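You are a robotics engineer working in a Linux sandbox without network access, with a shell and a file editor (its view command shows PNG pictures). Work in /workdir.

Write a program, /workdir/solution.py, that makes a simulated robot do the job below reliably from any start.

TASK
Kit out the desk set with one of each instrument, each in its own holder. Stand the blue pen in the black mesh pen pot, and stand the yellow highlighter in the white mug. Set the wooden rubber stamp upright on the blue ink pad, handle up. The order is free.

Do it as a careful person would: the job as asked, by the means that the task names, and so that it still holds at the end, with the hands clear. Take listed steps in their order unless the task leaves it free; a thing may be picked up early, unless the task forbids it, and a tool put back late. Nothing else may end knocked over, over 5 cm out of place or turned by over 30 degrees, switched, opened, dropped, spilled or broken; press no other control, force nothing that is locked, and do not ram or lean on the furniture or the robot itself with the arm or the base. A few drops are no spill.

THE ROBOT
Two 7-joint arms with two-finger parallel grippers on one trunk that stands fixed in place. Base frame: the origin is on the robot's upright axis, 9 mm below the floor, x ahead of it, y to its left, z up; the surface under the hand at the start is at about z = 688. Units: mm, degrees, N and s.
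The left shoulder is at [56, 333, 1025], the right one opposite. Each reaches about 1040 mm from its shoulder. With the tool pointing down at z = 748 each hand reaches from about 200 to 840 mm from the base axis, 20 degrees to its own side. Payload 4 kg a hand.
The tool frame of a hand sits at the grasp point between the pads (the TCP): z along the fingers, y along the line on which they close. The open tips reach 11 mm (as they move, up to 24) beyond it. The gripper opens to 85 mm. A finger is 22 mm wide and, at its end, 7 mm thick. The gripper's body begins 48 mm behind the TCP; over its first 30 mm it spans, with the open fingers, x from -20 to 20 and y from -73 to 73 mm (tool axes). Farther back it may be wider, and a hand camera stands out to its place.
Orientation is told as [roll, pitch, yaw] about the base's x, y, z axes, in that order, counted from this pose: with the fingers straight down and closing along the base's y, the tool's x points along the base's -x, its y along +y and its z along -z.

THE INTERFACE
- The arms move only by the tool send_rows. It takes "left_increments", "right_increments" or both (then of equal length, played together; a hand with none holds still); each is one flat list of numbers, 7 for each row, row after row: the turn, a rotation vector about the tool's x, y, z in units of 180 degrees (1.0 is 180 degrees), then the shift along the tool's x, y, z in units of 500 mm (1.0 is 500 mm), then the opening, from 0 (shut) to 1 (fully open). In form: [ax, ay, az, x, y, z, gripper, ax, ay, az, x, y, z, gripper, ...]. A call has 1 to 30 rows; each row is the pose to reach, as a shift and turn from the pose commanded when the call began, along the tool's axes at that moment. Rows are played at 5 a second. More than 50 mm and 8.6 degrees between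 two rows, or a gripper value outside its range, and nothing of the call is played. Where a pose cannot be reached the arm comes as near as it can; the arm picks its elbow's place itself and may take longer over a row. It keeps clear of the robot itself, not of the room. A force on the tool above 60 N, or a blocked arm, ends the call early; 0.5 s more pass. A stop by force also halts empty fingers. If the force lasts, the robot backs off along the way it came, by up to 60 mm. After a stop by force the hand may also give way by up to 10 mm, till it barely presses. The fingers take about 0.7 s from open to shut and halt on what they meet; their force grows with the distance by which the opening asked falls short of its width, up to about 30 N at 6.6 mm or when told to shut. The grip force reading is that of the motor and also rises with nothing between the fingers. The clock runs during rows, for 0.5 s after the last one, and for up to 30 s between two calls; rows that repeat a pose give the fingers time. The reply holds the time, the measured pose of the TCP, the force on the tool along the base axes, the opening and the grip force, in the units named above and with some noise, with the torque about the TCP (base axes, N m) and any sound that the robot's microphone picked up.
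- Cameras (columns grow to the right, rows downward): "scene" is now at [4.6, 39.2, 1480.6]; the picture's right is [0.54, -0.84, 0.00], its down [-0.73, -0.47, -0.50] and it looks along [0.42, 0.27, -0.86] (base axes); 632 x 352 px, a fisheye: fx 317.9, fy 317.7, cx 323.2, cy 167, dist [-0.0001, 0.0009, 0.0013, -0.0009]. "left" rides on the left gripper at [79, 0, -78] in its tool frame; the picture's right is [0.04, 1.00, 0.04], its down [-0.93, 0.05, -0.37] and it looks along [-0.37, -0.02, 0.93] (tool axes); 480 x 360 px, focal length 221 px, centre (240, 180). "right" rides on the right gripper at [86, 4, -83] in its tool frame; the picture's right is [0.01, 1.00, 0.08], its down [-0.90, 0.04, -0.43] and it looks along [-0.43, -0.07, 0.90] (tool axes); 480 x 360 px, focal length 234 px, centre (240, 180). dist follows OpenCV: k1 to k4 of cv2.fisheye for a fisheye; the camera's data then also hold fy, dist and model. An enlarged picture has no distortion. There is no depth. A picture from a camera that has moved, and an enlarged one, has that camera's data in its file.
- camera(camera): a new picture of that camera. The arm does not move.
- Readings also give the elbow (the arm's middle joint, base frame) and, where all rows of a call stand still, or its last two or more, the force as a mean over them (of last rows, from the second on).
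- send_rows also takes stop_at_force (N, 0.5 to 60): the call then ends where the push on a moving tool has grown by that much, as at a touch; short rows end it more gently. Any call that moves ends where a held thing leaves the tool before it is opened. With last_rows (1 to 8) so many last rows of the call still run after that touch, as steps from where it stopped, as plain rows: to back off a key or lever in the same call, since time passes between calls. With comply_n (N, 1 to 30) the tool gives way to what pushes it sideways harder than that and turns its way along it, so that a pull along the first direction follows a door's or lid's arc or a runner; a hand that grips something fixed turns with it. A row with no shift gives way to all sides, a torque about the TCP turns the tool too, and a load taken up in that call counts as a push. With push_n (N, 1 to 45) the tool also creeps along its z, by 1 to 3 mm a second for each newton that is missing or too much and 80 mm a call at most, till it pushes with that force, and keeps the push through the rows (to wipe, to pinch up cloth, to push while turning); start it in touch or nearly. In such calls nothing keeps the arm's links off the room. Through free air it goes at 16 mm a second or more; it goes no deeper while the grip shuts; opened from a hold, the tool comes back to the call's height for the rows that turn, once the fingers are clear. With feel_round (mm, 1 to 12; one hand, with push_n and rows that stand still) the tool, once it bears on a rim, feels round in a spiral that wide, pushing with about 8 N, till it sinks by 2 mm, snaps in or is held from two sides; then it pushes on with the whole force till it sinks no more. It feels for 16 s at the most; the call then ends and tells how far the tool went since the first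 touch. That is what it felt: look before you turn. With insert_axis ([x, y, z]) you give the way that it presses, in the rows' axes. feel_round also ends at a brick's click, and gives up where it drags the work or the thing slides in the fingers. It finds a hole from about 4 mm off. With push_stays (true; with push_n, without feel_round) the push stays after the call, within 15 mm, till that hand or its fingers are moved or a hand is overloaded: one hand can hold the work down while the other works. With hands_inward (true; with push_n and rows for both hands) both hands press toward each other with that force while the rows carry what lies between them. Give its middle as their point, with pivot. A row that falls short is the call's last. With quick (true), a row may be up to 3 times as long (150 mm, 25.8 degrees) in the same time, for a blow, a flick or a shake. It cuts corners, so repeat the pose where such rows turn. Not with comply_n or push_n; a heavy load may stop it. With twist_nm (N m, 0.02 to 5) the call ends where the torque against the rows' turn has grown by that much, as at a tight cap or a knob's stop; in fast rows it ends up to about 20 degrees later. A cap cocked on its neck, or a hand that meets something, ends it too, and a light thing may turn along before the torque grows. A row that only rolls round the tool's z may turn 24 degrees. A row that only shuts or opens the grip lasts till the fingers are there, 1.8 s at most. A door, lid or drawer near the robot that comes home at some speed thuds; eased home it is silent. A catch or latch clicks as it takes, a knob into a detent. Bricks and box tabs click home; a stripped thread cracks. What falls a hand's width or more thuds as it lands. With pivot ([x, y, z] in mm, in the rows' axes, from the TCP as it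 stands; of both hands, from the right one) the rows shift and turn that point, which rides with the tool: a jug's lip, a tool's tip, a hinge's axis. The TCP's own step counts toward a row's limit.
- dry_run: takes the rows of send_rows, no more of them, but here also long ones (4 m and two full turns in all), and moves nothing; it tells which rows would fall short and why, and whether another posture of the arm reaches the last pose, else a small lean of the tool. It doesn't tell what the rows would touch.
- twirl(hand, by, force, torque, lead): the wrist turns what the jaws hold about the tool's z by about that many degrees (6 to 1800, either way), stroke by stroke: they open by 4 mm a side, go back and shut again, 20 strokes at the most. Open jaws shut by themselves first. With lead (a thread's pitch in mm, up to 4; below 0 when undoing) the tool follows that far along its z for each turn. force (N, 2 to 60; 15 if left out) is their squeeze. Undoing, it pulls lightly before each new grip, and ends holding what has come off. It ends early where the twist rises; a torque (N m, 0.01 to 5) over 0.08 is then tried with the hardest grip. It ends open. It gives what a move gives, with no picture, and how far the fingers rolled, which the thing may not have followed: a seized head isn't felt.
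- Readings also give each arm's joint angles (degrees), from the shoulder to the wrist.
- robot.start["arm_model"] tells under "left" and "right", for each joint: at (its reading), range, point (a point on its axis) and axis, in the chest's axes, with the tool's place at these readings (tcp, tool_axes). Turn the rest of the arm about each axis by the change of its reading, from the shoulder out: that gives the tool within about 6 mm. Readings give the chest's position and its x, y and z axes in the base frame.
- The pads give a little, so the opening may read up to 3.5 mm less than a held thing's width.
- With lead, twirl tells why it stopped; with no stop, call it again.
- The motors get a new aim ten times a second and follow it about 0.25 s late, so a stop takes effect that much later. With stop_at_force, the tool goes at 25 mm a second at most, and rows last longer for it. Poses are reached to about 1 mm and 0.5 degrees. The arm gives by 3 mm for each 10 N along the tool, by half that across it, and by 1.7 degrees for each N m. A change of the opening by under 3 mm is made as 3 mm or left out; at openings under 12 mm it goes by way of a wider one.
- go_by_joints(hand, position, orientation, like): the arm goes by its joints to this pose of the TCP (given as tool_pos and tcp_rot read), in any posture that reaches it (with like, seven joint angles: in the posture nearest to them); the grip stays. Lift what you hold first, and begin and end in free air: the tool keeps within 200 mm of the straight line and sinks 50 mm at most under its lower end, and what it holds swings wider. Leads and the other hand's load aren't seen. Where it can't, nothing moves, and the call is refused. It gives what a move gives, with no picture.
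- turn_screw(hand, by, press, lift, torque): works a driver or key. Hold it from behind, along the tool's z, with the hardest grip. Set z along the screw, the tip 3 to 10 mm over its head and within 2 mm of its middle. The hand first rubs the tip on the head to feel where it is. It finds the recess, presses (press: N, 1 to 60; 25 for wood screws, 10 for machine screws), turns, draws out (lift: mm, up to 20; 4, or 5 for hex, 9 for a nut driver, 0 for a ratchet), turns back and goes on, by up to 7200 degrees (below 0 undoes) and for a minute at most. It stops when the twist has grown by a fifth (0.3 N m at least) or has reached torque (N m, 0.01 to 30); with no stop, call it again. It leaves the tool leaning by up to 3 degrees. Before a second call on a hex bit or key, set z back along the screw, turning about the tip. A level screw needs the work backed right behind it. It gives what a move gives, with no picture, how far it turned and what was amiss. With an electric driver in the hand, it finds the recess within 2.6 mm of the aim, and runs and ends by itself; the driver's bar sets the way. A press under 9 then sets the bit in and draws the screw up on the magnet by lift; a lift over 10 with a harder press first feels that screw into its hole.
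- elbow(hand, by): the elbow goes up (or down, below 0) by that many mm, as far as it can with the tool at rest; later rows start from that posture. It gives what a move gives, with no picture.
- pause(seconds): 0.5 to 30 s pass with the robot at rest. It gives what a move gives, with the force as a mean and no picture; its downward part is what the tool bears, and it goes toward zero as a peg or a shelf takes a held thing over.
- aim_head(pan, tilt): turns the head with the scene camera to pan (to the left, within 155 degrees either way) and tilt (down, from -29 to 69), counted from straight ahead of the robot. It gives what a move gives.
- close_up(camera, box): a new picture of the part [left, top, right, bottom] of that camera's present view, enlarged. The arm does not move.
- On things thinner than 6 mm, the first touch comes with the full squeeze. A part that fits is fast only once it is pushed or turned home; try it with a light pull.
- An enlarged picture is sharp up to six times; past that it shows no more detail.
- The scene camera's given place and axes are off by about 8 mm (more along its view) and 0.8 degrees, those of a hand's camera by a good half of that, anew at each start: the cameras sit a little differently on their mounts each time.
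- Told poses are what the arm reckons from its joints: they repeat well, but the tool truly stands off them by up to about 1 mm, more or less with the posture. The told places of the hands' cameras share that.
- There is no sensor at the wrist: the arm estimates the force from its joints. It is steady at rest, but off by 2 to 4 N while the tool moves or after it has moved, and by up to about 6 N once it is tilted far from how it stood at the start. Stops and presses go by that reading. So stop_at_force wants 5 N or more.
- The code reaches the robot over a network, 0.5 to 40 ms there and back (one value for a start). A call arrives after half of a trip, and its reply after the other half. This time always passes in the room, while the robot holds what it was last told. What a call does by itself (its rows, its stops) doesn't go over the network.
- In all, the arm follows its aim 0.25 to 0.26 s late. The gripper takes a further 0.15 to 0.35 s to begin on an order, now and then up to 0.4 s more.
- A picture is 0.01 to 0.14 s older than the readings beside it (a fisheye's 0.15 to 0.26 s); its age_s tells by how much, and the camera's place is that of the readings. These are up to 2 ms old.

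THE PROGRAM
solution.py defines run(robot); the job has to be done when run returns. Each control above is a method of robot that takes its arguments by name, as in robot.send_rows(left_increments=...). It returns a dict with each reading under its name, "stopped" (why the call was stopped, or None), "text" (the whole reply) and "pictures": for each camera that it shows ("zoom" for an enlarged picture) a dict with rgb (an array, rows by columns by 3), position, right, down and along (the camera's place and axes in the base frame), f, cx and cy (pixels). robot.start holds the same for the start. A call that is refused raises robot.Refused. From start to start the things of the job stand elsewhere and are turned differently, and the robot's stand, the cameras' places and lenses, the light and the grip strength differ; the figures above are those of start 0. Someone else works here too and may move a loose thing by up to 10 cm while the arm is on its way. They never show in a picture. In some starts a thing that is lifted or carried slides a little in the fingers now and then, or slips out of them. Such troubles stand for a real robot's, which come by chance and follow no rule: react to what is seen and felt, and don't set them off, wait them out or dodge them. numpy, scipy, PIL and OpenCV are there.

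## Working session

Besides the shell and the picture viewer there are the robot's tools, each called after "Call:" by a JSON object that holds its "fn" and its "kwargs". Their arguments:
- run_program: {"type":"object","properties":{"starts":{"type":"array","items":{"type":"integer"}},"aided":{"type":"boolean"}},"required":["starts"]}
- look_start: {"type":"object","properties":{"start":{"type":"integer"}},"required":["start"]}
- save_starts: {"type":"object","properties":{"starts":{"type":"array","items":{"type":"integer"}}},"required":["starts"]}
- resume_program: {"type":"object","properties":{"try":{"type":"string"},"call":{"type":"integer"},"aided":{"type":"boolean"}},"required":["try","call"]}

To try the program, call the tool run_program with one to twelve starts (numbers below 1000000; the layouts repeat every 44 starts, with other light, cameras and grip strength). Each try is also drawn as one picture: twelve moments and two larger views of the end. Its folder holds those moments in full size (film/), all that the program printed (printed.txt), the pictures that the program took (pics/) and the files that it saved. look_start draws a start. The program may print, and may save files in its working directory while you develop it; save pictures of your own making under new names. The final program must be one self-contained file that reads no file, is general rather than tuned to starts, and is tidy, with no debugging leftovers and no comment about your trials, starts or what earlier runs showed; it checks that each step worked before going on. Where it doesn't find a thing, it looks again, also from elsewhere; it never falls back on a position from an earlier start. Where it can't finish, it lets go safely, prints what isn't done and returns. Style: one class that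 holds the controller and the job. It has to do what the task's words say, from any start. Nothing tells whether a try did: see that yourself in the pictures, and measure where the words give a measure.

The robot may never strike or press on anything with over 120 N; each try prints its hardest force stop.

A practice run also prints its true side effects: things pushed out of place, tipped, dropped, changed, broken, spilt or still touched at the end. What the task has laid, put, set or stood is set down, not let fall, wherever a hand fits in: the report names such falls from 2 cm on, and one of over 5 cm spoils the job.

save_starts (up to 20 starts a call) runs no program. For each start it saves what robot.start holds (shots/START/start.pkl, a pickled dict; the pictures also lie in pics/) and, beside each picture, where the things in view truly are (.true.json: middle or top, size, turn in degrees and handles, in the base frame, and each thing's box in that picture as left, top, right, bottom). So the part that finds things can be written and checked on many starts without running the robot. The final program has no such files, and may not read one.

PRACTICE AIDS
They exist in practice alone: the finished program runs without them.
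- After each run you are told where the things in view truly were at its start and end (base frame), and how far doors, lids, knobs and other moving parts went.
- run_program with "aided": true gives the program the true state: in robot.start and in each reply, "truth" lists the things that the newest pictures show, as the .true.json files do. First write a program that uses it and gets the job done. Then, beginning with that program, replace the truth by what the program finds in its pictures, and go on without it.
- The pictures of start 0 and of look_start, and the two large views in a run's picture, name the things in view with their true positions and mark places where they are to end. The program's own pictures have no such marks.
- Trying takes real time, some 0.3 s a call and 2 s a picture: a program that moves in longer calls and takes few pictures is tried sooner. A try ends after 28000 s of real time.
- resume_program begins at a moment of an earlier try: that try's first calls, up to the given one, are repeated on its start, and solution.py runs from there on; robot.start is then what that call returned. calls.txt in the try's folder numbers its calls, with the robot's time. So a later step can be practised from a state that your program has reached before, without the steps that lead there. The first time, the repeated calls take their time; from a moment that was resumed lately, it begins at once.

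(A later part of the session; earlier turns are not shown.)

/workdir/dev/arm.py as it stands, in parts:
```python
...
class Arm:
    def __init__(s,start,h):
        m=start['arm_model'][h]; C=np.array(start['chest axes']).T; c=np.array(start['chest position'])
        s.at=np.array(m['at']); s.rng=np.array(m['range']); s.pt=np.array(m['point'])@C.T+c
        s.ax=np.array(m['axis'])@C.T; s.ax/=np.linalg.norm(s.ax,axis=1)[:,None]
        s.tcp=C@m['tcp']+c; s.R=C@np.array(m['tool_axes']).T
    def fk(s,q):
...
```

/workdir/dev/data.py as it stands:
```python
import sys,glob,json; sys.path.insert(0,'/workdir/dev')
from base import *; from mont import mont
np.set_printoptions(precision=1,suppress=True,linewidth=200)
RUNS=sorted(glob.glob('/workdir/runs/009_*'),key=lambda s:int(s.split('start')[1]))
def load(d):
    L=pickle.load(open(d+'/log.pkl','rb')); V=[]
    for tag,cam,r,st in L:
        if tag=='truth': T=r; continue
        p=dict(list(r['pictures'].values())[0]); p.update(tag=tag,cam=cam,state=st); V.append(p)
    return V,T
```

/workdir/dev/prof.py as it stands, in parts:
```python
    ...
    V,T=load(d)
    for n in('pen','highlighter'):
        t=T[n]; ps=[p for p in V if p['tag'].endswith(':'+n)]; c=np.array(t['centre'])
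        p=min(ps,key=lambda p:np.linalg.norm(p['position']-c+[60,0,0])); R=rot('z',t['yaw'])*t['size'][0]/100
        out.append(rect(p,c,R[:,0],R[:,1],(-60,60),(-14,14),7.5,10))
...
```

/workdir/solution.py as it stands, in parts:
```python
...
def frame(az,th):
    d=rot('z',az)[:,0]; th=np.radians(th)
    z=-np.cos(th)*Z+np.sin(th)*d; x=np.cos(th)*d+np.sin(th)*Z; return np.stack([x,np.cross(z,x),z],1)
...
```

View /workdir/dev/m1.png

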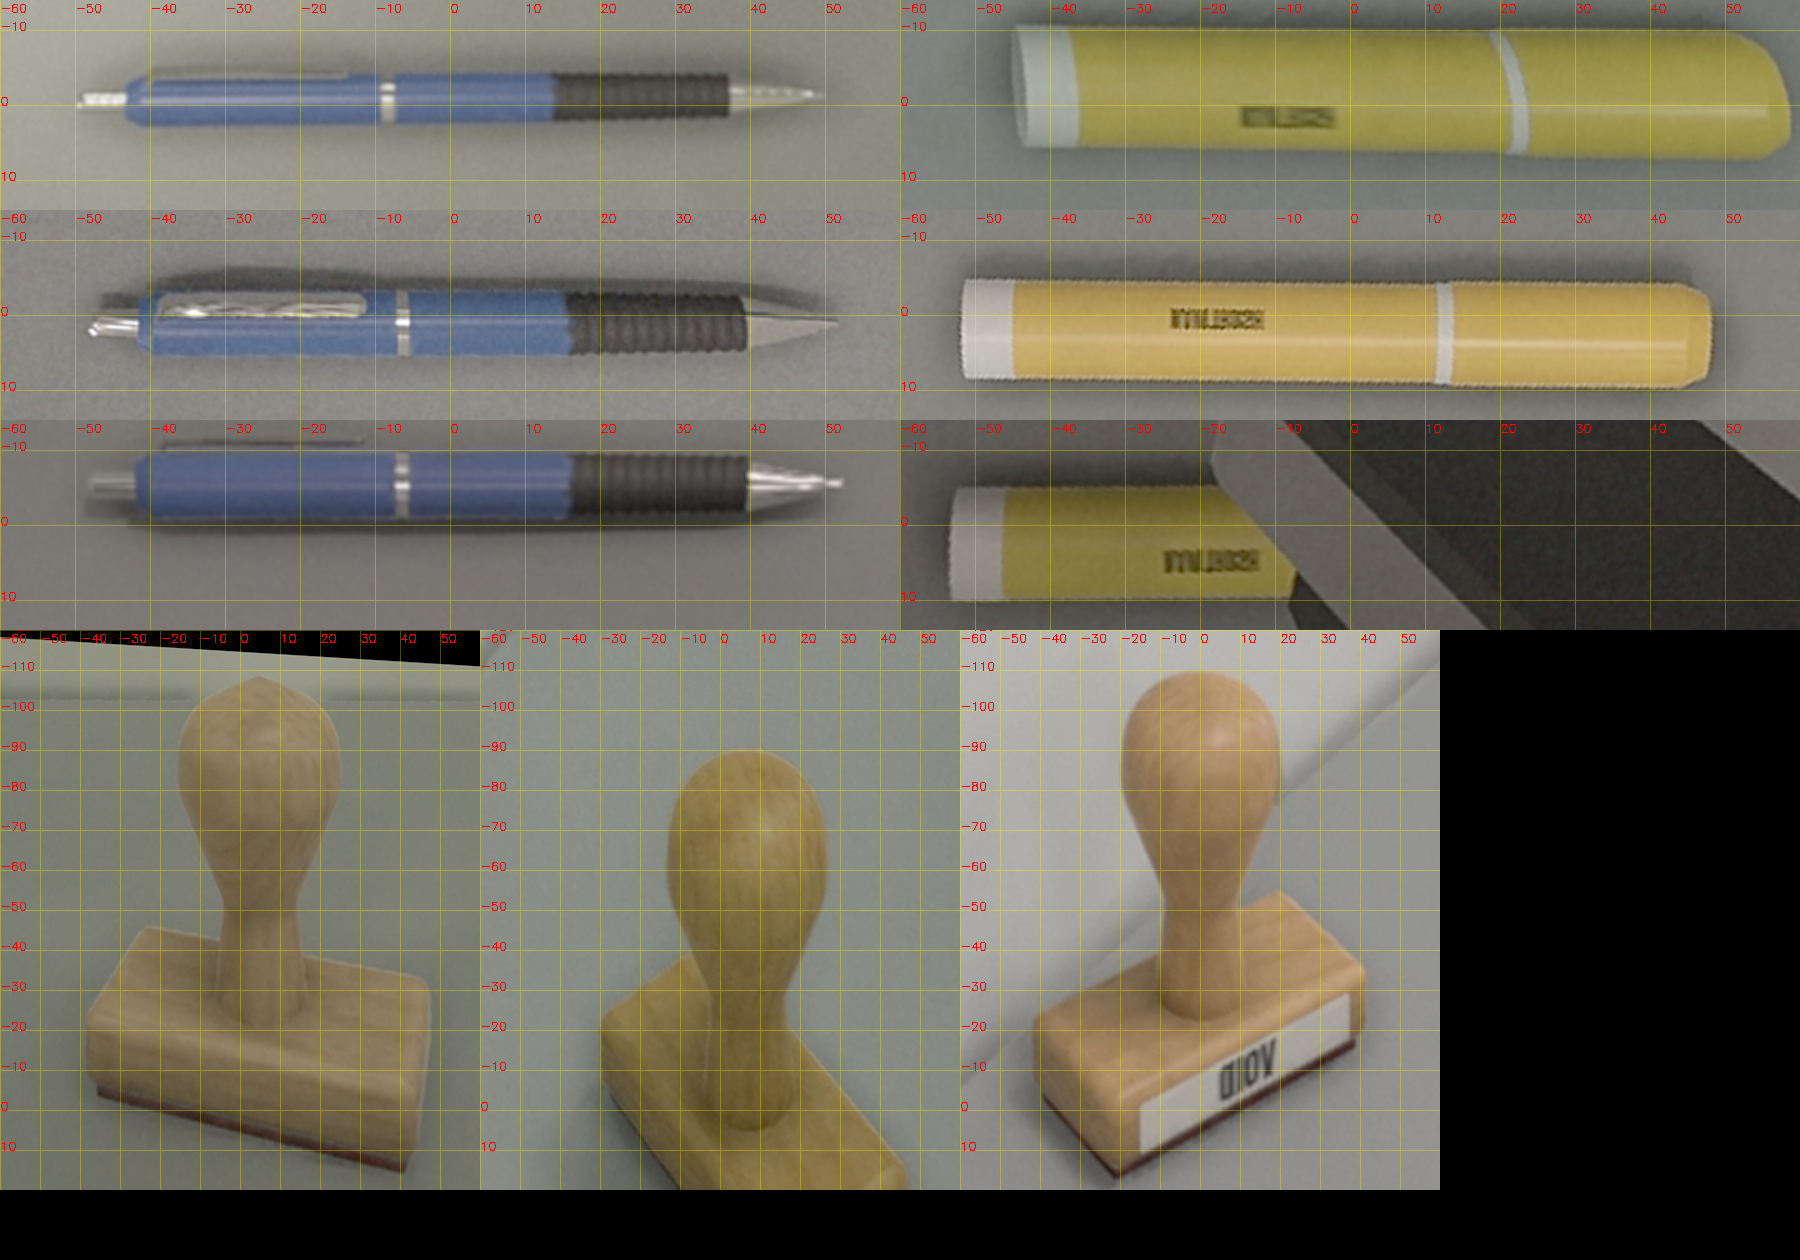

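```bash
mkdir -p /workdir/src; cd /workdir/src; cat > a_head.py <<'E'
"""Kits out the desk set: pen into the pen pot, highlighter into the mug, stamp onto the ink pad.

The cameras first map the cabinet top. Each instrument is then taken with a grip that is planned
together with its placing, clear of all that was mapped. Pen and highlighter are taken near one end
with the hand slanted, so that slanting the hand the other way stands them up. Everything is set
down by touch, and each step is checked in the readings or in a picture. Units: mm, degrees, N.
"""
from itertools import combinations, product
from types import SimpleNamespace as Record

import cv2
import numpy as np
from scipy.optimize import least_squares, minimize
from scipy.sparse.csgraph import connected_components, dijkstra
from scipy.spatial import cKDTree
from scipy.spatial.transform import Rotation

PEN, HIGHLIGHTER, STAMP = "pen", "highlighter", "stamp"
POT, MUG, PAD, SPONGE = "pen pot", "mug", "ink pad", "sponge"
HOLDER = {STAMP: PAD, HIGHLIGHTER: MUG, PEN: POT}
SIDE = {"left": 1, "right": -1}
OTHER = {"left": "right", "right": "left"}

UP = np.array([0.0, 0.0, 1.0])
FINGERS_DOWN = np.diag([-1.0, 1.0, -1.0])  # the tool's axes at roll, pitch and yaw 0
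FULLY_OPEN = 85.0
SURVEY_HEIGHT = 1190.0  # of the TCP, above all that stands on the cabinet

# Colours as (hue, hue tolerance, least strength) in the plane of log(R/G) and log(B/G).
BLUE, GREEN, YELLOW, WOOD = (124, 32, 0.24), (-144, 25, 0.3), (-82, 20, 0.33), (-52, 24, 0.22)
COLOUR = {PEN: BLUE, PAD: BLUE, HIGHLIGHTER: YELLOW, STAMP: WOOD, SPONGE: GREEN}
# Ranges of the length and the width of each thing's coloured patch, seen from above.
PATCH = {
    PAD: ((72, 125), (44, 76)),
    PEN: ((52, 110), (3, 19)),
    HIGHLIGHTER: ((80, 160), (9, 29)),
    STAMP: ((48, 125), (25, 85)),
    SPONGE: ((70, 135), (42, 95)),
}
# Along a rod, in lengths from its middle: the coloured part, where the fingers take either end,
# and the part without colour by which its ends are told apart.
ROD = {
    PEN: Record(radius=0.034, coloured=(-0.435, 0.137), holds=(-0.365, 0.315), mark=(0.17, 0.34)),
    HIGHLIGHTER: Record(radius=0.067, coloured=(-0.435, 0.495), holds=(-0.39, 0.38),
                        mark=(0.13, 0.16)),
}
KNOB_HEIGHT, KNOB_RADIUS = 0.82, 0.2  # in heights of the stamp
CUP_SLENDERNESS = 2.445  # height over outer radius, of mug and pen pot alike
TRAY_WIDTH, TRAY_HEIGHT = 0.738, 0.188  # in lengths of the tray
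TRAY_FLOOR, PAD_TOP = 3.7, 17.5  # above the cabinet top
CUP_FLOOR = {POT: 3.0, MUG: 6.0}  # above the cup's foot


# ---------------------------------------------------------------- geometry

def unit(vector):
    return vector / np.linalg.norm(vector, axis=-1, keepdims=True)


def turn(axis, degrees):
    """Rotation matrices about one unit axis, for one angle or an array of them."""
    x, y, z = axis
    cross = np.array([[0, -z, y], [z, 0, -x], [-y, x, 0]])
    angle = np.radians(np.asarray(degrees, float))[..., None, None]
    return np.eye(3) + np.sin(angle) * cross + (1 - np.cos(angle)) * (cross @ cross)


def heading(vector):
    return np.degrees(np.arctan2(vector[..., 1], vector[..., 0]))


def wrap(degrees):
    return (degrees + 180) % 360 - 180


def slanted(yaw, slant):
    """Tool axes with the camera towards yaw and the fingers swung that way from straight down."""
    return turn(UP, yaw) @ turn([0, 1, 0], -slant) @ np.diag([1.0, -1.0, -1.0])


def circle(radius, height=0.0, count=24):
    angle = np.linspace(0, 2 * np.pi, count, endpoint=False)
    return np.column_stack([radius * np.cos(angle), radius * np.sin(angle), np.full(count, height)])


def corners(xs, ys, zs):
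    return np.array(list(product(xs, ys, zs)), float)


def hull(points):
    """Corners of the convex hull of 2D points, in order of rising angle."""
    return points[cv2.convexHull(points.astype(np.float32), returnPoints=False)[:, 0]]


def sides(polygon):
    """Outward normals and offsets of a convex polygon's sides."""
    edge = np.roll(polygon, -1, axis=0) - polygon
    real = np.linalg.norm(edge, axis=1) > 1e-3
    normal = unit(edge[real][:, ::-1] * [1, -1])
    return normal, np.sum(normal * polygon[real], axis=1)


def prism(points, top, margin=0.0):
    """An obstacle: the hull of the points seen from above, grown by margin, up to the height top."""
    grown = np.asarray(points)[:, None, :2] + circle(max(margin, 0.5), count=12)[:, :2]
    outline = cv2.approxPolyDP(hull(grown.reshape(-1, 2)).astype(np.float32), 0.3, True)[:, 0]
    normal, offset = sides(hull(outline.astype(float)))
    return Record(normal=normal, offset=offset, top=top, outline=outline)


def prism_distance(block, points):
    beside = (points[..., :2] @ block.normal.T - block.offset).max(axis=-1)
    above = points[..., 2] - block.top
    outside = np.hypot(np.maximum(beside, 0), np.maximum(above, 0))
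    return outside + np.minimum(np.maximum(beside, above), 0)


def level_grid(middle, yaw, half_x, half_y, step):
    """Points of a level, turned grid; its first index runs along the direction yaw."""
    axes = turn(UP, yaw)
    x = step * np.arange(-round(half_x / step), round(half_x / step) + 1)
    y = step * np.arange(-round(half_y / step), round(half_y / step) + 1)
    return np.asarray(middle) + x[:, None, None] * axes[:, 0] + y[None, :, None] * axes[:, 1]


def changed(record, **fields):
    return Record(**{**vars(record), **fields})


# ---------------------------------------------------------------- the things' shapes
# A thing has a place, axes and a size. A rod's place is its middle, its x runs to the writing end
# and its size is its length. The stamp's place is the middle of its rubber, its z runs to the knob
# and its size is its height.

def on_thing(thing, points):
    return thing.place + (np.asarray(points, float) * thing.size) @ thing.axes.T


def along_rod(rod, fractions):
    return rod.place + np.multiply.outer(np.asarray(fractions) * rod.size, rod.axes[:, 0])


def middle_of(thing):
    return on_thing(thing, [0, 0, 0.5]) if thing.name == STAMP else thing.place


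def coloured_parts(name):
    """Convex point sets, in sizes of the thing, that make up its coloured outline."""
    if name in ROD:
        rings = [circle(ROD[name].radius, end, 16) for end in ROD[name].coloured]
        return [np.vstack(rings)[:, [2, 0, 1]]]
    knob = ((0.095, 0.5), (0.17, 0.7), (0.198, 0.8), (0.195, 0.87), (0.145, 0.95), (0.02, 1.0))
    return [corners((-0.39, 0.39), (-0.195, 0.195), (0.05, 0.27)),
            np.vstack([circle(0.11, 0.27, 12), circle(0.095, 0.55, 12)]),
            np.vstack([circle(radius, height, 16) for radius, height in knob])]


def thing_balls(thing):
    """Balls (x, y, z, radius) that fill a thing."""
    if thing.name in ROD:
        balls = [[x, 0, 0, ROD[thing.name].radius] for x in np.linspace(-0.45, 0.45, 11)]
    else:
        balls = [[x, y, 0.14, 0.14] for x in (-0.29, 0, 0.29) for y in (-0.09, 0.09)]
        balls += [[0, 0, 0.5, 0.12], [0, 0, KNOB_HEIGHT, KNOB_RADIUS]]
    balls = np.array(balls)
    return np.column_stack([on_thing(thing, balls[:, :3]), balls[:, 3] * thing.size])


def thing_prisms(thing):
    if thing.name in ROD:
        radius = ROD[thing.name].radius * thing.size
        spine = along_rod(thing, np.linspace(-0.47, 0.47, 4))
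        return [prism(spine[k:k + 2], spine[k:k + 2, 2].max() + radius, radius) for k in range(3)]
    parts = [on_thing(thing, part) for part in coloured_parts(STAMP)]
    return [prism(part, part[:, 2].max(), 1) for part in parts]


# ---------------------------------------------------------------- the arms

def read_arm(start, hand):
    """The arm's joints and the hand camera's mount, from the readings at the start."""
    model, picture = start["arm_model"][hand], start["pictures"][hand]
    chest, origin = np.array(start["chest axes"]).T, np.array(start["chest position"])
    tcp, tool = origin + chest @ model["tcp"], chest @ np.array(model["tool_axes"]).T
    return Record(at=np.array(model["at"]), range=np.array(model["range"]),
                  points=origin + np.array(model["point"]) @ chest.T,
                  axes=unit(np.array(model["axis"]) @ chest.T), tcp=tcp, tool=tool,
                  camera=tool.T @ (picture["position"] - tcp), sight=tool.T @ picture["along"])


def forward(arm, joints):
    """For each posture: the TCP, the tool's axes, and a point and the axis of each joint."""
    joints = np.atleast_2d(joints)
    rotation, shift = np.tile(np.eye(3), (len(joints), 1, 1)), np.zeros((len(joints), 3))
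    points, axes = [], []
    for k in range(7):
        points.append(rotation @ arm.points[k] + shift)
        axes.append(rotation @ arm.axes[k])
        rotation = rotation @ turn(arm.axes[k], joints[:, k] - arm.at[k])
        shift = points[-1] - rotation @ arm.points[k]
    return rotation @ arm.tcp + shift, rotation @ arm.tool, np.stack(points, 1), np.stack(axes, 1)


def refine_joints(arm, joints, places, axes=None):
    """Newton steps to the poses, the upper arm's twist kept; without axes, the wrist's joints too.

    Returns the joints and whether each pose was reached.
    """
    joints = np.array(joints, float, ndmin=2)
    free = [0, 1, 3] if axes is None else [0, 1, 3, 4, 5, 6]
    for _ in range(25):
        tcp, tool, points, joint_axes = forward(arm, joints)
        miss = (places - tcp) / 300
        rates = np.cross(joint_axes, tcp[:, None] - points) / 300
        if axes is not None:
            twist = Rotation.from_matrix(axes @ tool.transpose(0, 2, 1)).as_rotvec()
            miss, rates = np.hstack([miss, twist]), np.concatenate([rates, joint_axes], axis=2)
        reached = np.linalg.norm(miss, axis=1) < 1e-3
        if reached.all():
            break
        rates = rates[:, free]
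        normal = rates @ rates.transpose(0, 2, 1) + 1e-3 * np.eye(len(free))
        step = np.degrees(np.linalg.solve(normal, rates @ miss[..., None])[..., 0])
        joints[:, free] += step * 25 / np.maximum(np.abs(step).max(axis=1, keepdims=True), 25)
    return joints, reached


def elbow_up_guess(arm, places, axes, swivel, flip):
    """Joints that about reach the poses with the elbow up; flip (1 or -1) picks the wrist's branch."""
    upper, fore = np.linalg.norm(arm.points[[3, 5]] - arm.points[[1, 3]], axis=1)
    reach = places - axes[:, :, 2] * np.linalg.norm(arm.tcp - arm.points[5]) - arm.points[1]
    span = np.clip(np.linalg.norm(reach, axis=1), 150, upper + fore - 1)
    joints = np.zeros((len(places), 7))
    joints[:, 0] = heading(reach) * np.sign(arm.axes[0, 2])
    rise = np.arccos((upper ** 2 + span ** 2 - fore ** 2) / (2 * upper * span))
    joints[:, 1] = np.degrees(np.arccos(unit(reach)[:, 2]) - rise)
    joints[:, 2] = swivel
    joints[:, 3] = np.degrees(np.arccos((span ** 2 - upper ** 2 - fore ** 2) / (2 * upper * fore)))
    _, straight, _, joint_axes = forward(arm, joints)
    sense = np.sign((joint_axes[0, 4:] @ straight[0])[[0, 1, 2], [2, 1, 2]])
    rest = straight.transpose(0, 2, 1) @ axes
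    joints[:, 4:] = sense * np.degrees(np.column_stack([
        np.arctan2(flip * rest[:, 1, 2], flip * rest[:, 0, 2]),
        flip * np.arccos(np.clip(rest[:, 2, 2], -1, 1)),
        np.arctan2(flip * rest[:, 2, 1], -flip * rest[:, 2, 0])]))
    return joints


def joint_room(arm, joints):
    return np.minimum(joints - arm.range[:, 0], arm.range[:, 1] - joints).min(axis=-1)


def finger_reach(gap):
    """How far the finger tips stand beyond the TCP; they swing on links of 57 mm."""
    return np.sqrt(57.1 ** 2 - 0.94 * (gap / 2 - 5.2) ** 2) - 33.1


def hand_balls(arm, gap):
    """Balls (x, y, z, radius) that fill the hand and the wrist, in the tool's frame."""
    half, tip = gap / 2, finger_reach(gap)
    finger = [[x, half + 3.5, tip - z, 3.5] for x in (-8, 0, 8) for z in (3, 9)]
    finger += [[x, half + 7, tip - z, 7] for x in (-5, 5) for z in (13, 22, 31)]
    outer = np.linspace([half + 23, tip - 49], [58 + 0.16 * half, 1.5 * tip - 103], 5)
    inner = np.linspace([half + 8, tip - 43], [13, -76], 5)
    finger += [[x, y, z, 9] for x in (-7, 7) for y, z in outer]
    finger += [[x, y, z, 8] for x in (-11, 11) for y, z in inner]
    finger += [[0, 13, -65, 18], [0, 30, -82, 20], [57, 10, -153, 22], [57, 28, -153, 22]]
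    finger = np.array(finger)
    wrist = [[0, 0, -z, 42] for z in (122, 150, 180, 210)] + [[0, 0, -z, 48] for z in (245, 280)]
    camera = arm.camera - 18 * arm.sight
    fittings = [[-43, 0, -102, 24], [*camera, 24], [*(camera + [38, 0, -125]) / 2, 12]]
    return np.vstack([finger, finger * [1, -1, 1, 1], wrist, fittings])


def arm_balls(arm, joints, tool_balls):
    """Centres (for each posture) and radii of the balls of the tool, the forearm and the upper arm."""
    tcp, tool, points, _ = forward(arm, joints)
    fore = np.linspace(points[:, 5], points[:, 3], 8, axis=1)
    upper = np.linspace(points[:, 3], points[:, 1], 9, axis=1)
    centres = tcp[:, None] + tool_balls[:, :3] @ tool.transpose(0, 2, 1)
    return np.concatenate([centres, fore, upper], axis=1), np.r_[tool_balls[:, 3], [54.0] * 17]


# ---------------------------------------------------------------- pictures

def project(view, points):
    local = (np.asarray(points, float) - view.place) @ view.axes
    return view.centre + view.f * local[..., :2] / np.maximum(local[..., 2:], 1.0)


def rays(view, pixels):
    flat = (np.asarray(pixels, float) - view.centre) / view.f
    return unit(flat @ view.axes[:, :2].T + view.axes[:, 2])


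def onto_level(view, pixels, height):
    ray = rays(view, pixels)
    return view.place + ray * (height - view.place[2]) / np.minimum(ray[..., 2:], -0.05)


def pixels_per_mm(view, point):
    return view.f / max((point - view.place) @ view.axes[:, 2], 40.0)


def sample(image, pixels):
    """The image's values at an array of pixel positions; 0 outside the image."""
    pixels = np.clip(pixels, -9999, 9999).astype(np.float32)
    table = pixels.reshape(-1, pixels.shape[-2], 2)
    values = cv2.remap(np.asarray(image, np.float32), table, None, cv2.INTER_LINEAR)
    return values.reshape(pixels.shape[:-1])


def shows(view, points):
    """Whether each point is in the picture and not behind the robot."""
    return sample(view.clear, project(view, np.atleast_2d(points))) > 0.99


def disc(radius):
    return cv2.getStructuringElement(cv2.MORPH_ELLIPSE, (2 * int(round(radius)) + 1,) * 2)


def blur(image, sigma):
    return cv2.GaussianBlur(np.asarray(image, np.float32), (0, 0), sigma)


def colour_strength(view, colour):
    hue, tolerance, _ = colour
    return view.chroma * (np.abs(wrap(view.hue - hue)) < tolerance)


def colour_mask(view, colour, bridge=1.0, level=None):
    mask = (colour_strength(view, colour) > (level or colour[2])).astype(np.uint8)
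    return cv2.morphologyEx(cv2.medianBlur(mask, 3), cv2.MORPH_CLOSE, disc(max(bridge, 1)))


def outlines(mask, least=12):
    found, _ = cv2.findContours(mask, cv2.RETR_EXTERNAL, cv2.CHAIN_APPROX_NONE)
    return [line[:, 0].astype(float) for line in found if len(line) >= least]


def patches(view, name):
    """Outlines of the patches of a thing's colour that lie wholly in sight.

    Pieces that nearly touch count as one patch, since rings divide the rods' colour.
    """
    mask = colour_mask(view, COLOUR[name])
    count, group = cv2.connectedComponents(cv2.dilate(mask, disc(max(1, view.f / 180))))
    pieces = [[] for _ in range(count)]
    for line in outlines(mask, 6):
        pieces[group[int(line[0, 1]), int(line[0, 0])]].append(line)
    inner = cv2.erode(view.clear, disc(2), borderValue=0)
    lines = [np.vstack(piece) for piece in pieces if piece]
    lines = [hull(line) for line in lines if len(line) > 20 and sample(inner, line).min() > 0.5]
    return [line for line in lines if cv2.contourArea(line.astype(np.float32)) > 15]


def centroid(polygon):
    moments = cv2.moments(polygon.astype(np.float32))
    return np.array([moments["m10"], moments["m01"]]) / moments["m00"]


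def bounding_box(points):
    """Length, width and yaw of the smallest rectangle round the points, seen from above."""
    _, (first, second), yaw = cv2.minAreaRect(points[:, :2].astype(np.float32))
    return (first, second, yaw) if first >= second else (second, first, yaw + 90)


def meeting_point(origins, directions):
    across = np.eye(3) - directions[:, :, None] * directions[:, None, :]
    return np.linalg.solve(across.sum(0), np.einsum("nij,nj->i", across, origins))


def triangulate(name, views, allowed, slack):
    """Places where several views agree on a patch that looks like the thing, the best first."""
    seen = [(view, line) for view in views for line in patches(view, name)]
    if len(seen) < 2:
        return []
    origins = np.array([view.place for view, _ in seen])
    directions = np.array([rays(view, centroid(line)) for view, line in seen])
    (shortest, longest), (narrowest, widest) = PATCH[name]
    found = []
    for pair in map(list, combinations(range(len(seen)), 2)):
        if directions[pair[0]] @ directions[pair[1]] > 0.99:
            continue
        if any(set(pair) <= spot.support for spot in found):
            continue
        place = meeting_point(origins[pair], directions[pair])
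        miss = np.linalg.norm(np.cross(place - origins, directions), axis=1)
        if miss[pair].max() > slack or not allowed(place):
            continue
        boxes = {k: bounding_box(onto_level(*seen[k], place[2]))
                 for k in np.flatnonzero(miss < 2 * slack)}
        fits = [k for k, (length, width, _) in boxes.items()
                if shortest < length < longest and narrowest < width < widest]
        if set(pair) <= set(fits):
            steepest = min(fits, key=lambda k: directions[k, 2])
            length, width, yaw = boxes[steepest]
            found.append(Record(place=meeting_point(origins[fits], directions[fits]), yaw=yaw,
                                length=length, width=width, support=set(fits),
                                sightings=[seen[k] for k in fits]))
    return sorted(found, key=lambda spot: -len(spot.support))


def silhouette(view, thing):
    mask = np.zeros(view.grey.shape, np.uint8)
    for part in coloured_parts(thing.name):
        polygon = hull(np.clip(project(view, on_thing(thing, part)), -4000, 4000))
        cv2.fillConvexPoly(mask, np.round(polygon * 8).astype(np.int32), 1, shift=3)
    return mask


def mask_near(view, thing, reach):
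    """The patches of the thing's colour that come within reach (mm) of where it is expected."""
    scale, colour = pixels_per_mm(view, middle_of(thing)), COLOUR[thing.name]
    distance = cv2.distanceTransform(1 - silhouette(view, thing), cv2.DIST_L2, 3) / scale
    strength = colour_strength(view, colour)[distance < reach]
    strength = strength[strength > colour[2]]
    if strength.size < 40 * scale ** 2:
        return np.zeros(view.grey.shape, np.uint8)
    level = max(0.5 * np.median(strength), 0.7 * colour[2])
    mask = colour_mask(view, colour, 2.5 * scale, level) * (distance < 2 * reach + 10)
    _, group = cv2.connectedComponents(mask)
    return mask * np.isin(group, group[distance < reach])


def overlap(view, thing, mask):
    drawn, clear = silhouette(view, thing), view.clear > 0.5
    return np.sum((drawn & mask)[clear]) / max(np.sum((drawn | mask)[clear]), 1)


def fit_outline(thing, views, shift, twist, stretch=0.0, frame=np.eye(3), pivot=None, reach=10):
    """Moves a thing until its outline matches its colour's outline in the views.

    shift, twist (about pivot) and stretch tell how far it may be off, along the axes of frame.
    Returns the thing with the quality of the match, from 0 to 1.
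    """
    pivot = middle_of(thing) if pivot is None else pivot
    spread = np.r_[shift, twist, stretch, 0.4]
    free = spread > 0
    parts = coloured_parts(thing.name)
    views = [view for view in views if shows(view, thing_balls(thing)[:, :3]).mean() > 0.3]
    masks = [mask_near(view, thing, reach) for view in views]
    edges = []
    for view, mask in zip(views, masks):
        edge = np.vstack(outlines(mask) or [np.zeros((1, 2))])
        edge = edge[sample(cv2.erode(view.clear, disc(2), borderValue=0), edge) > 0.5]
        if len(edge) > 15:
            edges.append((view, edge[::len(edge) // 150 + 1]))
    if not edges:
        return changed(thing, match=0.0)

    def moved(steps):
        change = np.zeros(8)
        change[free] = steps * spread[free]
        rotation = Rotation.from_rotvec(frame @ change[3:6], degrees=True).as_matrix()
        place = pivot + rotation @ (thing.place - pivot) + frame @ change[:3]
        size = thing.size * np.exp(change[6])
        return changed(thing, place=place, axes=rotation @ thing.axes, size=size), change[7]

    def misfit(steps, softness):
        guess, fringe = moved(steps)
        errors = []
        for view, edge in edges:
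            borders = [sides(hull(project(view, on_thing(guess, part)))) for part in parts]
            outside = np.min([(edge @ normal.T - offset).max(1) for normal, offset in borders], 0)
            errors.append((outside + 0.5) / pixels_per_mm(view, pivot) - fringe)
        errors = np.concatenate(errors) / softness
        return np.r_[np.sign(errors) * np.sqrt(np.log1p(errors ** 2)), steps]

    steps = np.zeros(free.sum())
    for softness in (6.0, 1.2):
        steps = least_squares(lambda s: misfit(s - 10, softness), steps + 10, diff_step=2e-4,
                              x_scale="jac", ftol=1e-4, max_nfev=25).x - 10
    fitted = moved(steps)[0]
    matches = [overlap(view, fitted, mask) for view, mask in zip(views, masks)]
    return changed(fitted, match=float(np.mean(matches)))


def turned_round(rod):
    """The rod with its ends swapped and its coloured part left where it is."""
    return changed(rod, place=along_rod(rod, sum(ROD[rod.name].coloured)),
                   axes=rod.axes * [-1, -1, 1])


def mark_evidence(rod, views):
    """How well the pen's dark grip, or the highlighter's pale ring, shows where it should be."""
    spots = along_rod(rod, np.linspace(*ROD[rod.name].mark, 9))
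    if rod.name == PEN:
        return -sum(np.median(sample(view.grey, project(view, spots))) for view in views)
    return -sum(sample(view.chroma, project(view, spots)).min() for view in views)


def level_picture(view, grid):
    """The view's log brightness on a level grid, and where that is really seen."""
    pixels = project(view, grid)
    seen = (sample(view.clear, pixels) > 0.99).astype(np.float32)
    return sample(view.grey, pixels), cv2.erode(seen, disc(5))


def line_evidence(views, points, normals, width, sign):
    """For each point: how clearly the views show a thin bright (sign 1) or dark line through it."""
    total, count = 0.0, 0.0
    for view in views:
        pixels = [project(view, points + k * width * normals) for k in (-1, 0, 1)]
        before, on, after = (sign * sample(view.grey, p) for p in pixels)
        seen = (sample(view.clear, pixels[0]) > 0.99) & (sample(view.clear, pixels[2]) > 0.99)
        total = total + seen * (np.tanh((on - before) / 0.25) + np.tanh((on - after) / 0.25)) / 2
        count = count + seen
    return total / np.maximum(count, max(1, len(views) / 3))


def stereo_points(view, neighbours, heights):
    """Points of the room on which a view and both its neighbours agree, by sweeping level planes."""
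    def detail(picture):
        small = cv2.resize(picture.grey, None, fx=0.5, fy=0.5, interpolation=cv2.INTER_AREA)
        return np.tanh((small - blur(small, 2)) / 0.15)

    def window(image):
        return cv2.blur(image, (9, 9))

    own = detail(view)
    rows, columns = np.indices(own.shape)
    pixels = np.dstack([columns, rows]) * 2 + 0.5
    energy = window(own * own)
    others = [(other, detail(other)) for other in neighbours]
    scores = []
    for height in heights:
        points = onto_level(view, pixels, height)
        warped = [sample(image, project(other, points) / 2 - 0.25) for other, image in others]
        scores.append(np.min([2 * window(own * image) / (energy + window(image * image) + 0.015)
                              for image in warped], axis=0))
    scores = np.array(scores)
    best = heights[scores.argmax(0)]
    rival = np.where(np.abs(heights[:, None, None] - best) > 40, scores, -1).max(0)
    good = (scores.max(0) > np.maximum(0.55, rival + 0.15)) & (np.abs(own) > 0.2)
    good &= sample(cv2.erode(view.clear, disc(8)), pixels) > 0.5
    return onto_level(view, pixels[good], best[good][:, None])


E
cat > b_ctrl.py <<'E'
class DeskKitter:
    """The controller and the job."""

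    def __init__(self, robot):
        self.robot = robot
        self.readings = robot.start
        self.arms = {hand: read_arm(robot.start, hand) for hand in SIDE}
        self.commanded = {hand: self.pose(hand) for hand in SIDE}
        self.opening = {hand: FULLY_OPEN for hand in SIDE}
        self.held = {hand: None for hand in SIDE}  # the held thing, in the tool's frame
        self.mount_error = {camera: np.zeros(6) for camera in (*SIDE, "scene")}
        self.top = None  # the cabinet top: its height, yaw, and its front and back along that yaw
        self.things = {}
        self.obstacles = {}

    # ------------------------------------------------------------ readings

    def pose(self, hand):
        turned = Rotation.from_euler("xyz", self.readings[f"{hand}_tcp_rot"], degrees=True)
        return np.array(self.readings[f"{hand}_tool_pos"]), turned.as_matrix() @ FINGERS_DOWN

    def joints(self, hand):
        return np.array(self.readings[f"{hand}_joint angles"])

    def gap(self, hand):
        return float(np.clip(self.readings[f"{hand}_finger_gap"], 0, FULLY_OPEN))

    def body(self, hand):
        """Centres and radii of the balls that fill an arm as it stands."""
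        arm = self.arms[hand]
        centres, radii = arm_balls(arm, self.joints(hand), hand_balls(arm, self.gap(hand)))
        return centres[0] + self.pose(hand)[0] - forward(arm, self.joints(hand))[0], radii

    # ------------------------------------------------------------ cameras

    def view_from(self, camera, picture):
        """A picture as brightness and white-balanced colour, with what the robot hides marked."""
        smooth = blur(picture["rgb"], 0.8) + 5
        red, blue = (np.log(smooth[..., k] / smooth[..., 1]) for k in (0, 2))
        greyish = (np.abs(red) < 0.25) & (np.abs(blue + 0.07) < 0.3) & (smooth[..., 1] > 45)
        if greyish.any():
            red, blue = red - np.median(red[greyish]), blue - np.median(blue[greyish])
        view = Record(camera=camera, told_place=np.array(picture["position"], float),
                      told_axes=np.column_stack([picture[k] for k in ("right", "down", "along")]),
                      f=picture["f"], centre=np.array([picture["cx"], picture["cy"]]) - 0.5,
                      grey=np.log(smooth.mean(axis=2) + 10), chroma=np.hypot(red, blue),
                      hue=np.degrees(np.arctan2(blue, red)), clear=np.ones(red.shape, np.float32),
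                      bodies=[self.body(hand) for hand in SIDE])
        self.locate_view(view)
        return view

    @staticmethod
    def corrected(view, error):
        twist = Rotation.from_rotvec(error[3:], degrees=True).as_matrix()
        return changed(view, place=view.told_place + view.told_axes @ error[:3],
                       axes=view.told_axes @ twist)

    def locate_view(self, view):
        """Applies what is known of the camera's mount error to a view."""
        true = self.corrected(view, self.mount_error[view.camera])
        view.place, view.axes = true.place, true.axes
        view.clear[:] = 1
        for hand, (centres, radii) in zip(SIDE, view.bodies):
            radii = radii + (0 if hand == view.camera else 6)
            depth = (centres - view.place) @ view.axes[:, 2]
            ahead = depth > radii + 10
            for (x, y), radius in zip(project(view, centres[ahead]), (radii / depth)[ahead]):
                cv2.circle(view.clear, (round(x), round(y)), round(radius * view.f), 0, -1)

    def snap(self, hand):
        return self.view_from(hand, self.robot.camera(camera=hand)["pictures"][hand])

    def zoom(self, camera, point, radius):
        """A list with an enlarged view of the ball round a point; empty if that is out of sight."""
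        picture = self.robot.start["pictures"][camera]
        if camera == "scene":
            sight = point - picture["position"]
            tilt = np.degrees(np.arcsin(-unit(sight)[2]))
            self.readings = self.robot.aim_head(pan=float(heading(sight)),
                                                tilt=float(np.clip(tilt, -25, 68)))
            local = np.linalg.norm(sight) * turn([1, 0, 0], -max(tilt - 68, 0))[:, 2]
        else:
            arm, (tcp, tool) = self.arms[camera], self.pose(camera)
            axes = np.column_stack([picture[k] for k in ("right", "down", "along")])
            local = ((point - tcp) @ tool - arm.camera) @ arm.tool.T @ axes
        if local[2] < 30:
            return []
        size = np.array(picture["rgb"].shape[1::-1], float)
        middle = np.array([picture["cx"], picture["cy"]]) + picture["f"] * local[:2] / local[2]
        if np.any(middle < 0) or np.any(middle > size):
            return []
        half = np.clip(picture["f"] * radius / local[2], 32, size[1] / 2)
        half = half * np.array([1 if camera == "scene" else 4 / 3, 1])
        middle = np.clip(middle, half, size - half)
        box = np.clip(np.r_[middle - half, middle + half], 0, np.r_[size, size])
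        reply = self.robot.close_up(camera=camera, box=box.tolist())
        return [self.view_from(camera, reply["pictures"]["zoom"])]

    def finger_edges(self, hand, view):
        """Finds the edges of the open pads in a view: their points, pixels and pixel normals."""
        tcp, tool = self.pose(hand)
        half, tip = self.gap(hand) / 2, finger_reach(self.gap(hand))
        edges = [([-11, half, tip - 30], [-11, half, tip - 4]), ([-7, half, tip], [7, half, tip]),
                 ([10.2, half + 1, tip - 0.8], [10.2, half + 6, tip - 0.8])]
        points, normals = [], []
        for side, ends in product((-1, 1), edges):
            line = tcp + (np.linspace(*ends, 10) * [1, side, 1]) @ tool.T
            first, last = project(view, line[[0, -1]])
            normal = unit((last - first)[::-1] * [1, -1])
            inside = project(view, tcp + tool @ [0, side * (half + 3), tip - 18])
            points.append(line)
            normals.append(np.tile(normal * np.sign(normal @ (first - inside)), (10, 1)))
        points, normals = np.vstack(points), np.vstack(normals)

        def contrast(pixels, width):
            grey = blur(view.grey, width / 1.5)
            return sample(grey, pixels + width * normals) - sample(grey, pixels - width * normals)

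        shift = np.zeros(3)
        for span, step, width in ((14, 1.0, 3.0), (1.5, 0.25, 1.5)):
            steps = np.arange(-span, span + step / 2, step)
            shifts = shift + corners(steps, steps, 1.4 * steps) @ view.axes.T
            score = np.tanh(contrast(project(view, points + shifts[:, None]), width) / 0.3)
            shift = shifts[score.mean(axis=1).argmax()]
        pixels = project(view, points + shift)
        offsets = np.arange(-4, 4.1, 0.25)
        profile = contrast(pixels + offsets[:, None, None] * normals, 1.5)
        sharp = profile.max(axis=0) > 0.08
        pixels = pixels + offsets[profile.argmax(axis=0), None] * normals
        return Record(view=view, points=points[sharp], pixels=pixels[sharp], normals=normals[sharp])

    def calibrate(self, fingers, spot):
        """Finds the cameras' mount errors together with the ink pad's rectangle.

        Each hand camera must see its own fingers where they are, and all cameras the same pad.
        """
        cameras = list(self.mount_error)
        spread = np.concatenate([np.array([4, 4, 6, 0.4, 0.4, 0.4]) * (1 if c in SIDE else 2)
                                 for c in cameras])
        rims = []
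        for view, line in spot.sightings:
            closed = np.vstack([line, line[:1]])
            run = np.r_[0, np.cumsum(np.linalg.norm(np.diff(closed, axis=0), axis=1))]
            even = np.linspace(0, run[-1], 48, endpoint=False)
            rims.append((view, np.column_stack([np.interp(even, run, c) for c in closed.T])))

        def misfit(values):
            errors = dict(zip(cameras, (values[6:] * spread).reshape(-1, 6)))
            place, yaw, half = values[:3], values[3], values[4:6]
            terms = []
            for edges in fingers:
                view = self.corrected(edges.view, errors[edges.view.camera])
                off = np.sum((project(view, edges.points) - edges.pixels) * edges.normals, axis=1)
                terms.append(off / view.f * 250)
            for view, rim in rims:
                view = self.corrected(view, errors[view.camera])
                flat = ((onto_level(view, rim, place[2]) - place) @ turn(UP, yaw))[:, :2]
                off = (np.abs(flat) - half).max(axis=1)
                terms.append((off - 0.9 * off.mean()) / (1 + 1 / pixels_per_mm(view, place)))
            terms = np.concatenate(terms)
            return np.r_[np.sign(terms) * np.sqrt(np.log1p(terms ** 2)), values[6:]]

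        known = np.concatenate([self.mount_error[c] for c in cameras]) / spread
        first = np.r_[spot.place, spot.yaw, spot.length / 2, spot.width / 2, known]
        values = least_squares(misfit, first, x_scale="jac", ftol=1e-5, max_nfev=60).x
        self.mount_error = dict(zip(cameras, (values[6:] * spread).reshape(-1, 6)))
        self.things[PAD] = Record(name=PAD, place=values[:3], axes=turn(UP, values[3]),
                                  half=values[4:6])

E
cd ..; cat > dev/off.py <<'E'
from data import *
import types,os
def build():
    src=''.join(open(f).read() for f in sorted(glob.glob('/workdir/src/[a-y]_*.py')))
    m=types.ModuleType('sol'); open('/tmp/sol.py','w').write(src); exec(compile(src,'/tmp/sol.py','exec'),m.__dict__); return m
S=build()
def setup(d):
    V,T=load(d); k=int(d.split('start')[1]); st=pickle.load(open(f'/workdir/shots/{k}/start.pkl','rb'))
    K=S.DeskKitter(types.SimpleNamespace(start=st,Refused=KeyError)); W=[]; F=[]
    for p in V:
        if 'dist' in p: continue
        K.readings=p['state']; v=K.view_from(p['cam'],p); v.tag=p['tag']; v.rgb=p['rgb']; W.append(v)
        if v.tag=='fingers': F.append(K.finger_edges(v.camera,v))
    return K,W,F,T,k
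def calibrated(d):
    K,W,F,T,k=setup(d)
    ok=lambda p:550<p[2]<950
    sp=S.triangulate(S.PAD,[v for v in W if v.tag.endswith('pad_top') or v.tag=='scenezoom'],ok,12)
    K.calibrate(F,sp[0])
    for v in W: K.locate_view(v)
    return K,W,T,k
if __name__=='__main__':
  for d in RUNS:
    t=time.time(); K,W,F,T,k=setup(d); t1=time.time()
    ok=lambda p:550<p[2]<950
    c=S.triangulate(S.PAD,[v for v in W if v.tag in('start','park')],ok,12)
    sp=S.triangulate(S.PAD,[v for v in W if v.tag.endswith('pad_top') or v.tag=='scenezoom'],ok,12); tp=T['ink pad_top']
    K.calibrate(F,sp[0]); p=K.things[S.PAD]
    print(k,[len(x.support) for x in c],[len(x.support) for x in sp],sp[0].place-tp['top'],'->',p.place-tp['top'],p.half*2-tp['size'],round(S.wrap(2*(S.heading(p.axes[:,0])-tp['yaw']))/2,1),round(p.place[2]-T['pen']['foot_top_z'][0],1),K.mount_error['left'],K.mount_error['right'],round(t1-t,1),round(time.time()-t1,1))
E
python3 dev/off.py
```

```text
1 [4] [12] [-1.9  1.4  7.8] -> [ 1.3  0.  -2.3] [5.5 4.9] 0.4 14.7 [-1.9 -1.4  2.1  0.2 -0.2 -0.1] [ 2.6  0.1 16.5  0.1 -0.1 -0.8] 0.9 0.3
3 [2] [7] [-1.1  0.6 -4. ] -> [-0.5 -1.5 -3.8] [6.7 6.5] -0.3 14.2 [ 3.7 -0.3  4.4  0.3  0.  -0.2] [  2.6  -5.  -13.9  -0.2   0.    0.2] 0.9 0.2
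4 [3] [10] [-5.1  4.5  7.2] -> [ 0.2  0.1 -3.3] [6.4 5.3] 0.2 15.7 [ 1.9  0.5 -1.3  0.1 -0.6  0.6] [6.8 0.4 5.1 0.2 0.  0.5] 0.7 0.3
5 [4] [12] [ 3.2  2.7 -7.8] -> [ 0.5  0.3 -2.7] [6.1 4.4] -0.2 14.3 [ 0.6 -2.4  1.2  0.   0.7  0.2] [-3.1  1.   3.6 -0.4  0.1 -0.3] 0.7 0.3
9 [3] [9] [-5.8 -0.3 -4.6] -> [-0.3  0.2 -2. ] [6.  5.2] -0.2 16.0 [ 0.3 -4.4 -1.3 -0.1 -0.3 -0.1] [-1.5 -4.7 -1.4  0.6 -0.2 -0.1] 0.7 0.2
11 [3] [10] [-5.   2.   2.7] -> [-0.2 -0.1 -3.9] [5.2 5.6] 0.3 17.1 [-2.3  3.4 -4.8  0.1 -0.5  0.2] [ 4.1 -0.8  8.7  0.   0.   0.1] 0.7 0.3
12 [4] [13] [-0.5  0.6 -4.9] -> [-2.1 -1.6 -3. ] [7.4 7. ] 0.0 13.0 [-0.   0.7 -5.3 -0.  -0.2  0.6] [ 0.5  2.9 -1.6 -0.3  0.1  0.6] 0.8 0.2
22 [4] [11] [-1.5 -2.3 -2.8] -> [-0.4 -0.4 -1.6] [5.8 6.3] -0.2 15.4 [ 1.2 -1.7 -0.4  0.3 -0.5  0.4] [-0.2  5.1  1.7  0.3 -0.   0. ] 0.7 0.3
23 [3] [10] [-0.3 -1.4  1.6] -> [ 0.8 -0.2 -2.7] [6.7 6.1] 0.4 15.3 [-1.9 -0.1 -3.7 -0.  -0.1 -0.2] [ 0.7  3.4  2.3 -0.   0.1  0.1] 0.7 0.3
24 [4] [11] [-1.1  0.3 -5.5] -> [-0.  -0.6 -2.4] [4.9 4.9] 0.2 16.6 [ 2.5  2.4 -1.2  0.2  0.1 -0. ] [-0.1 -1.7 -7.   0.3  0.1  0.3] 0.7 0.2
25 [4] [11] [-1.6  1.7 11.8] -> [-0.1  1.7 -1.5] [6.2 5.8] -0.0 14.5 [-4.5  0.4  5.9 -0.5 -0.1 -0.1] [-1.2  0.3  3.   0.1  0.4 -1. ] 0.7 0.3
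27 [3] [11] [ 5.6  5.5 -6.4] -> [ 0.3 -0.1 -2.2] [6.  6.6] 0.5 14.8 [-0.3 -1.9 -7.4 -0.2  0.6  0.1] [ 0.4  1.8  2.3 -0.4  0.3 -0.3] 0.8 0.2
```

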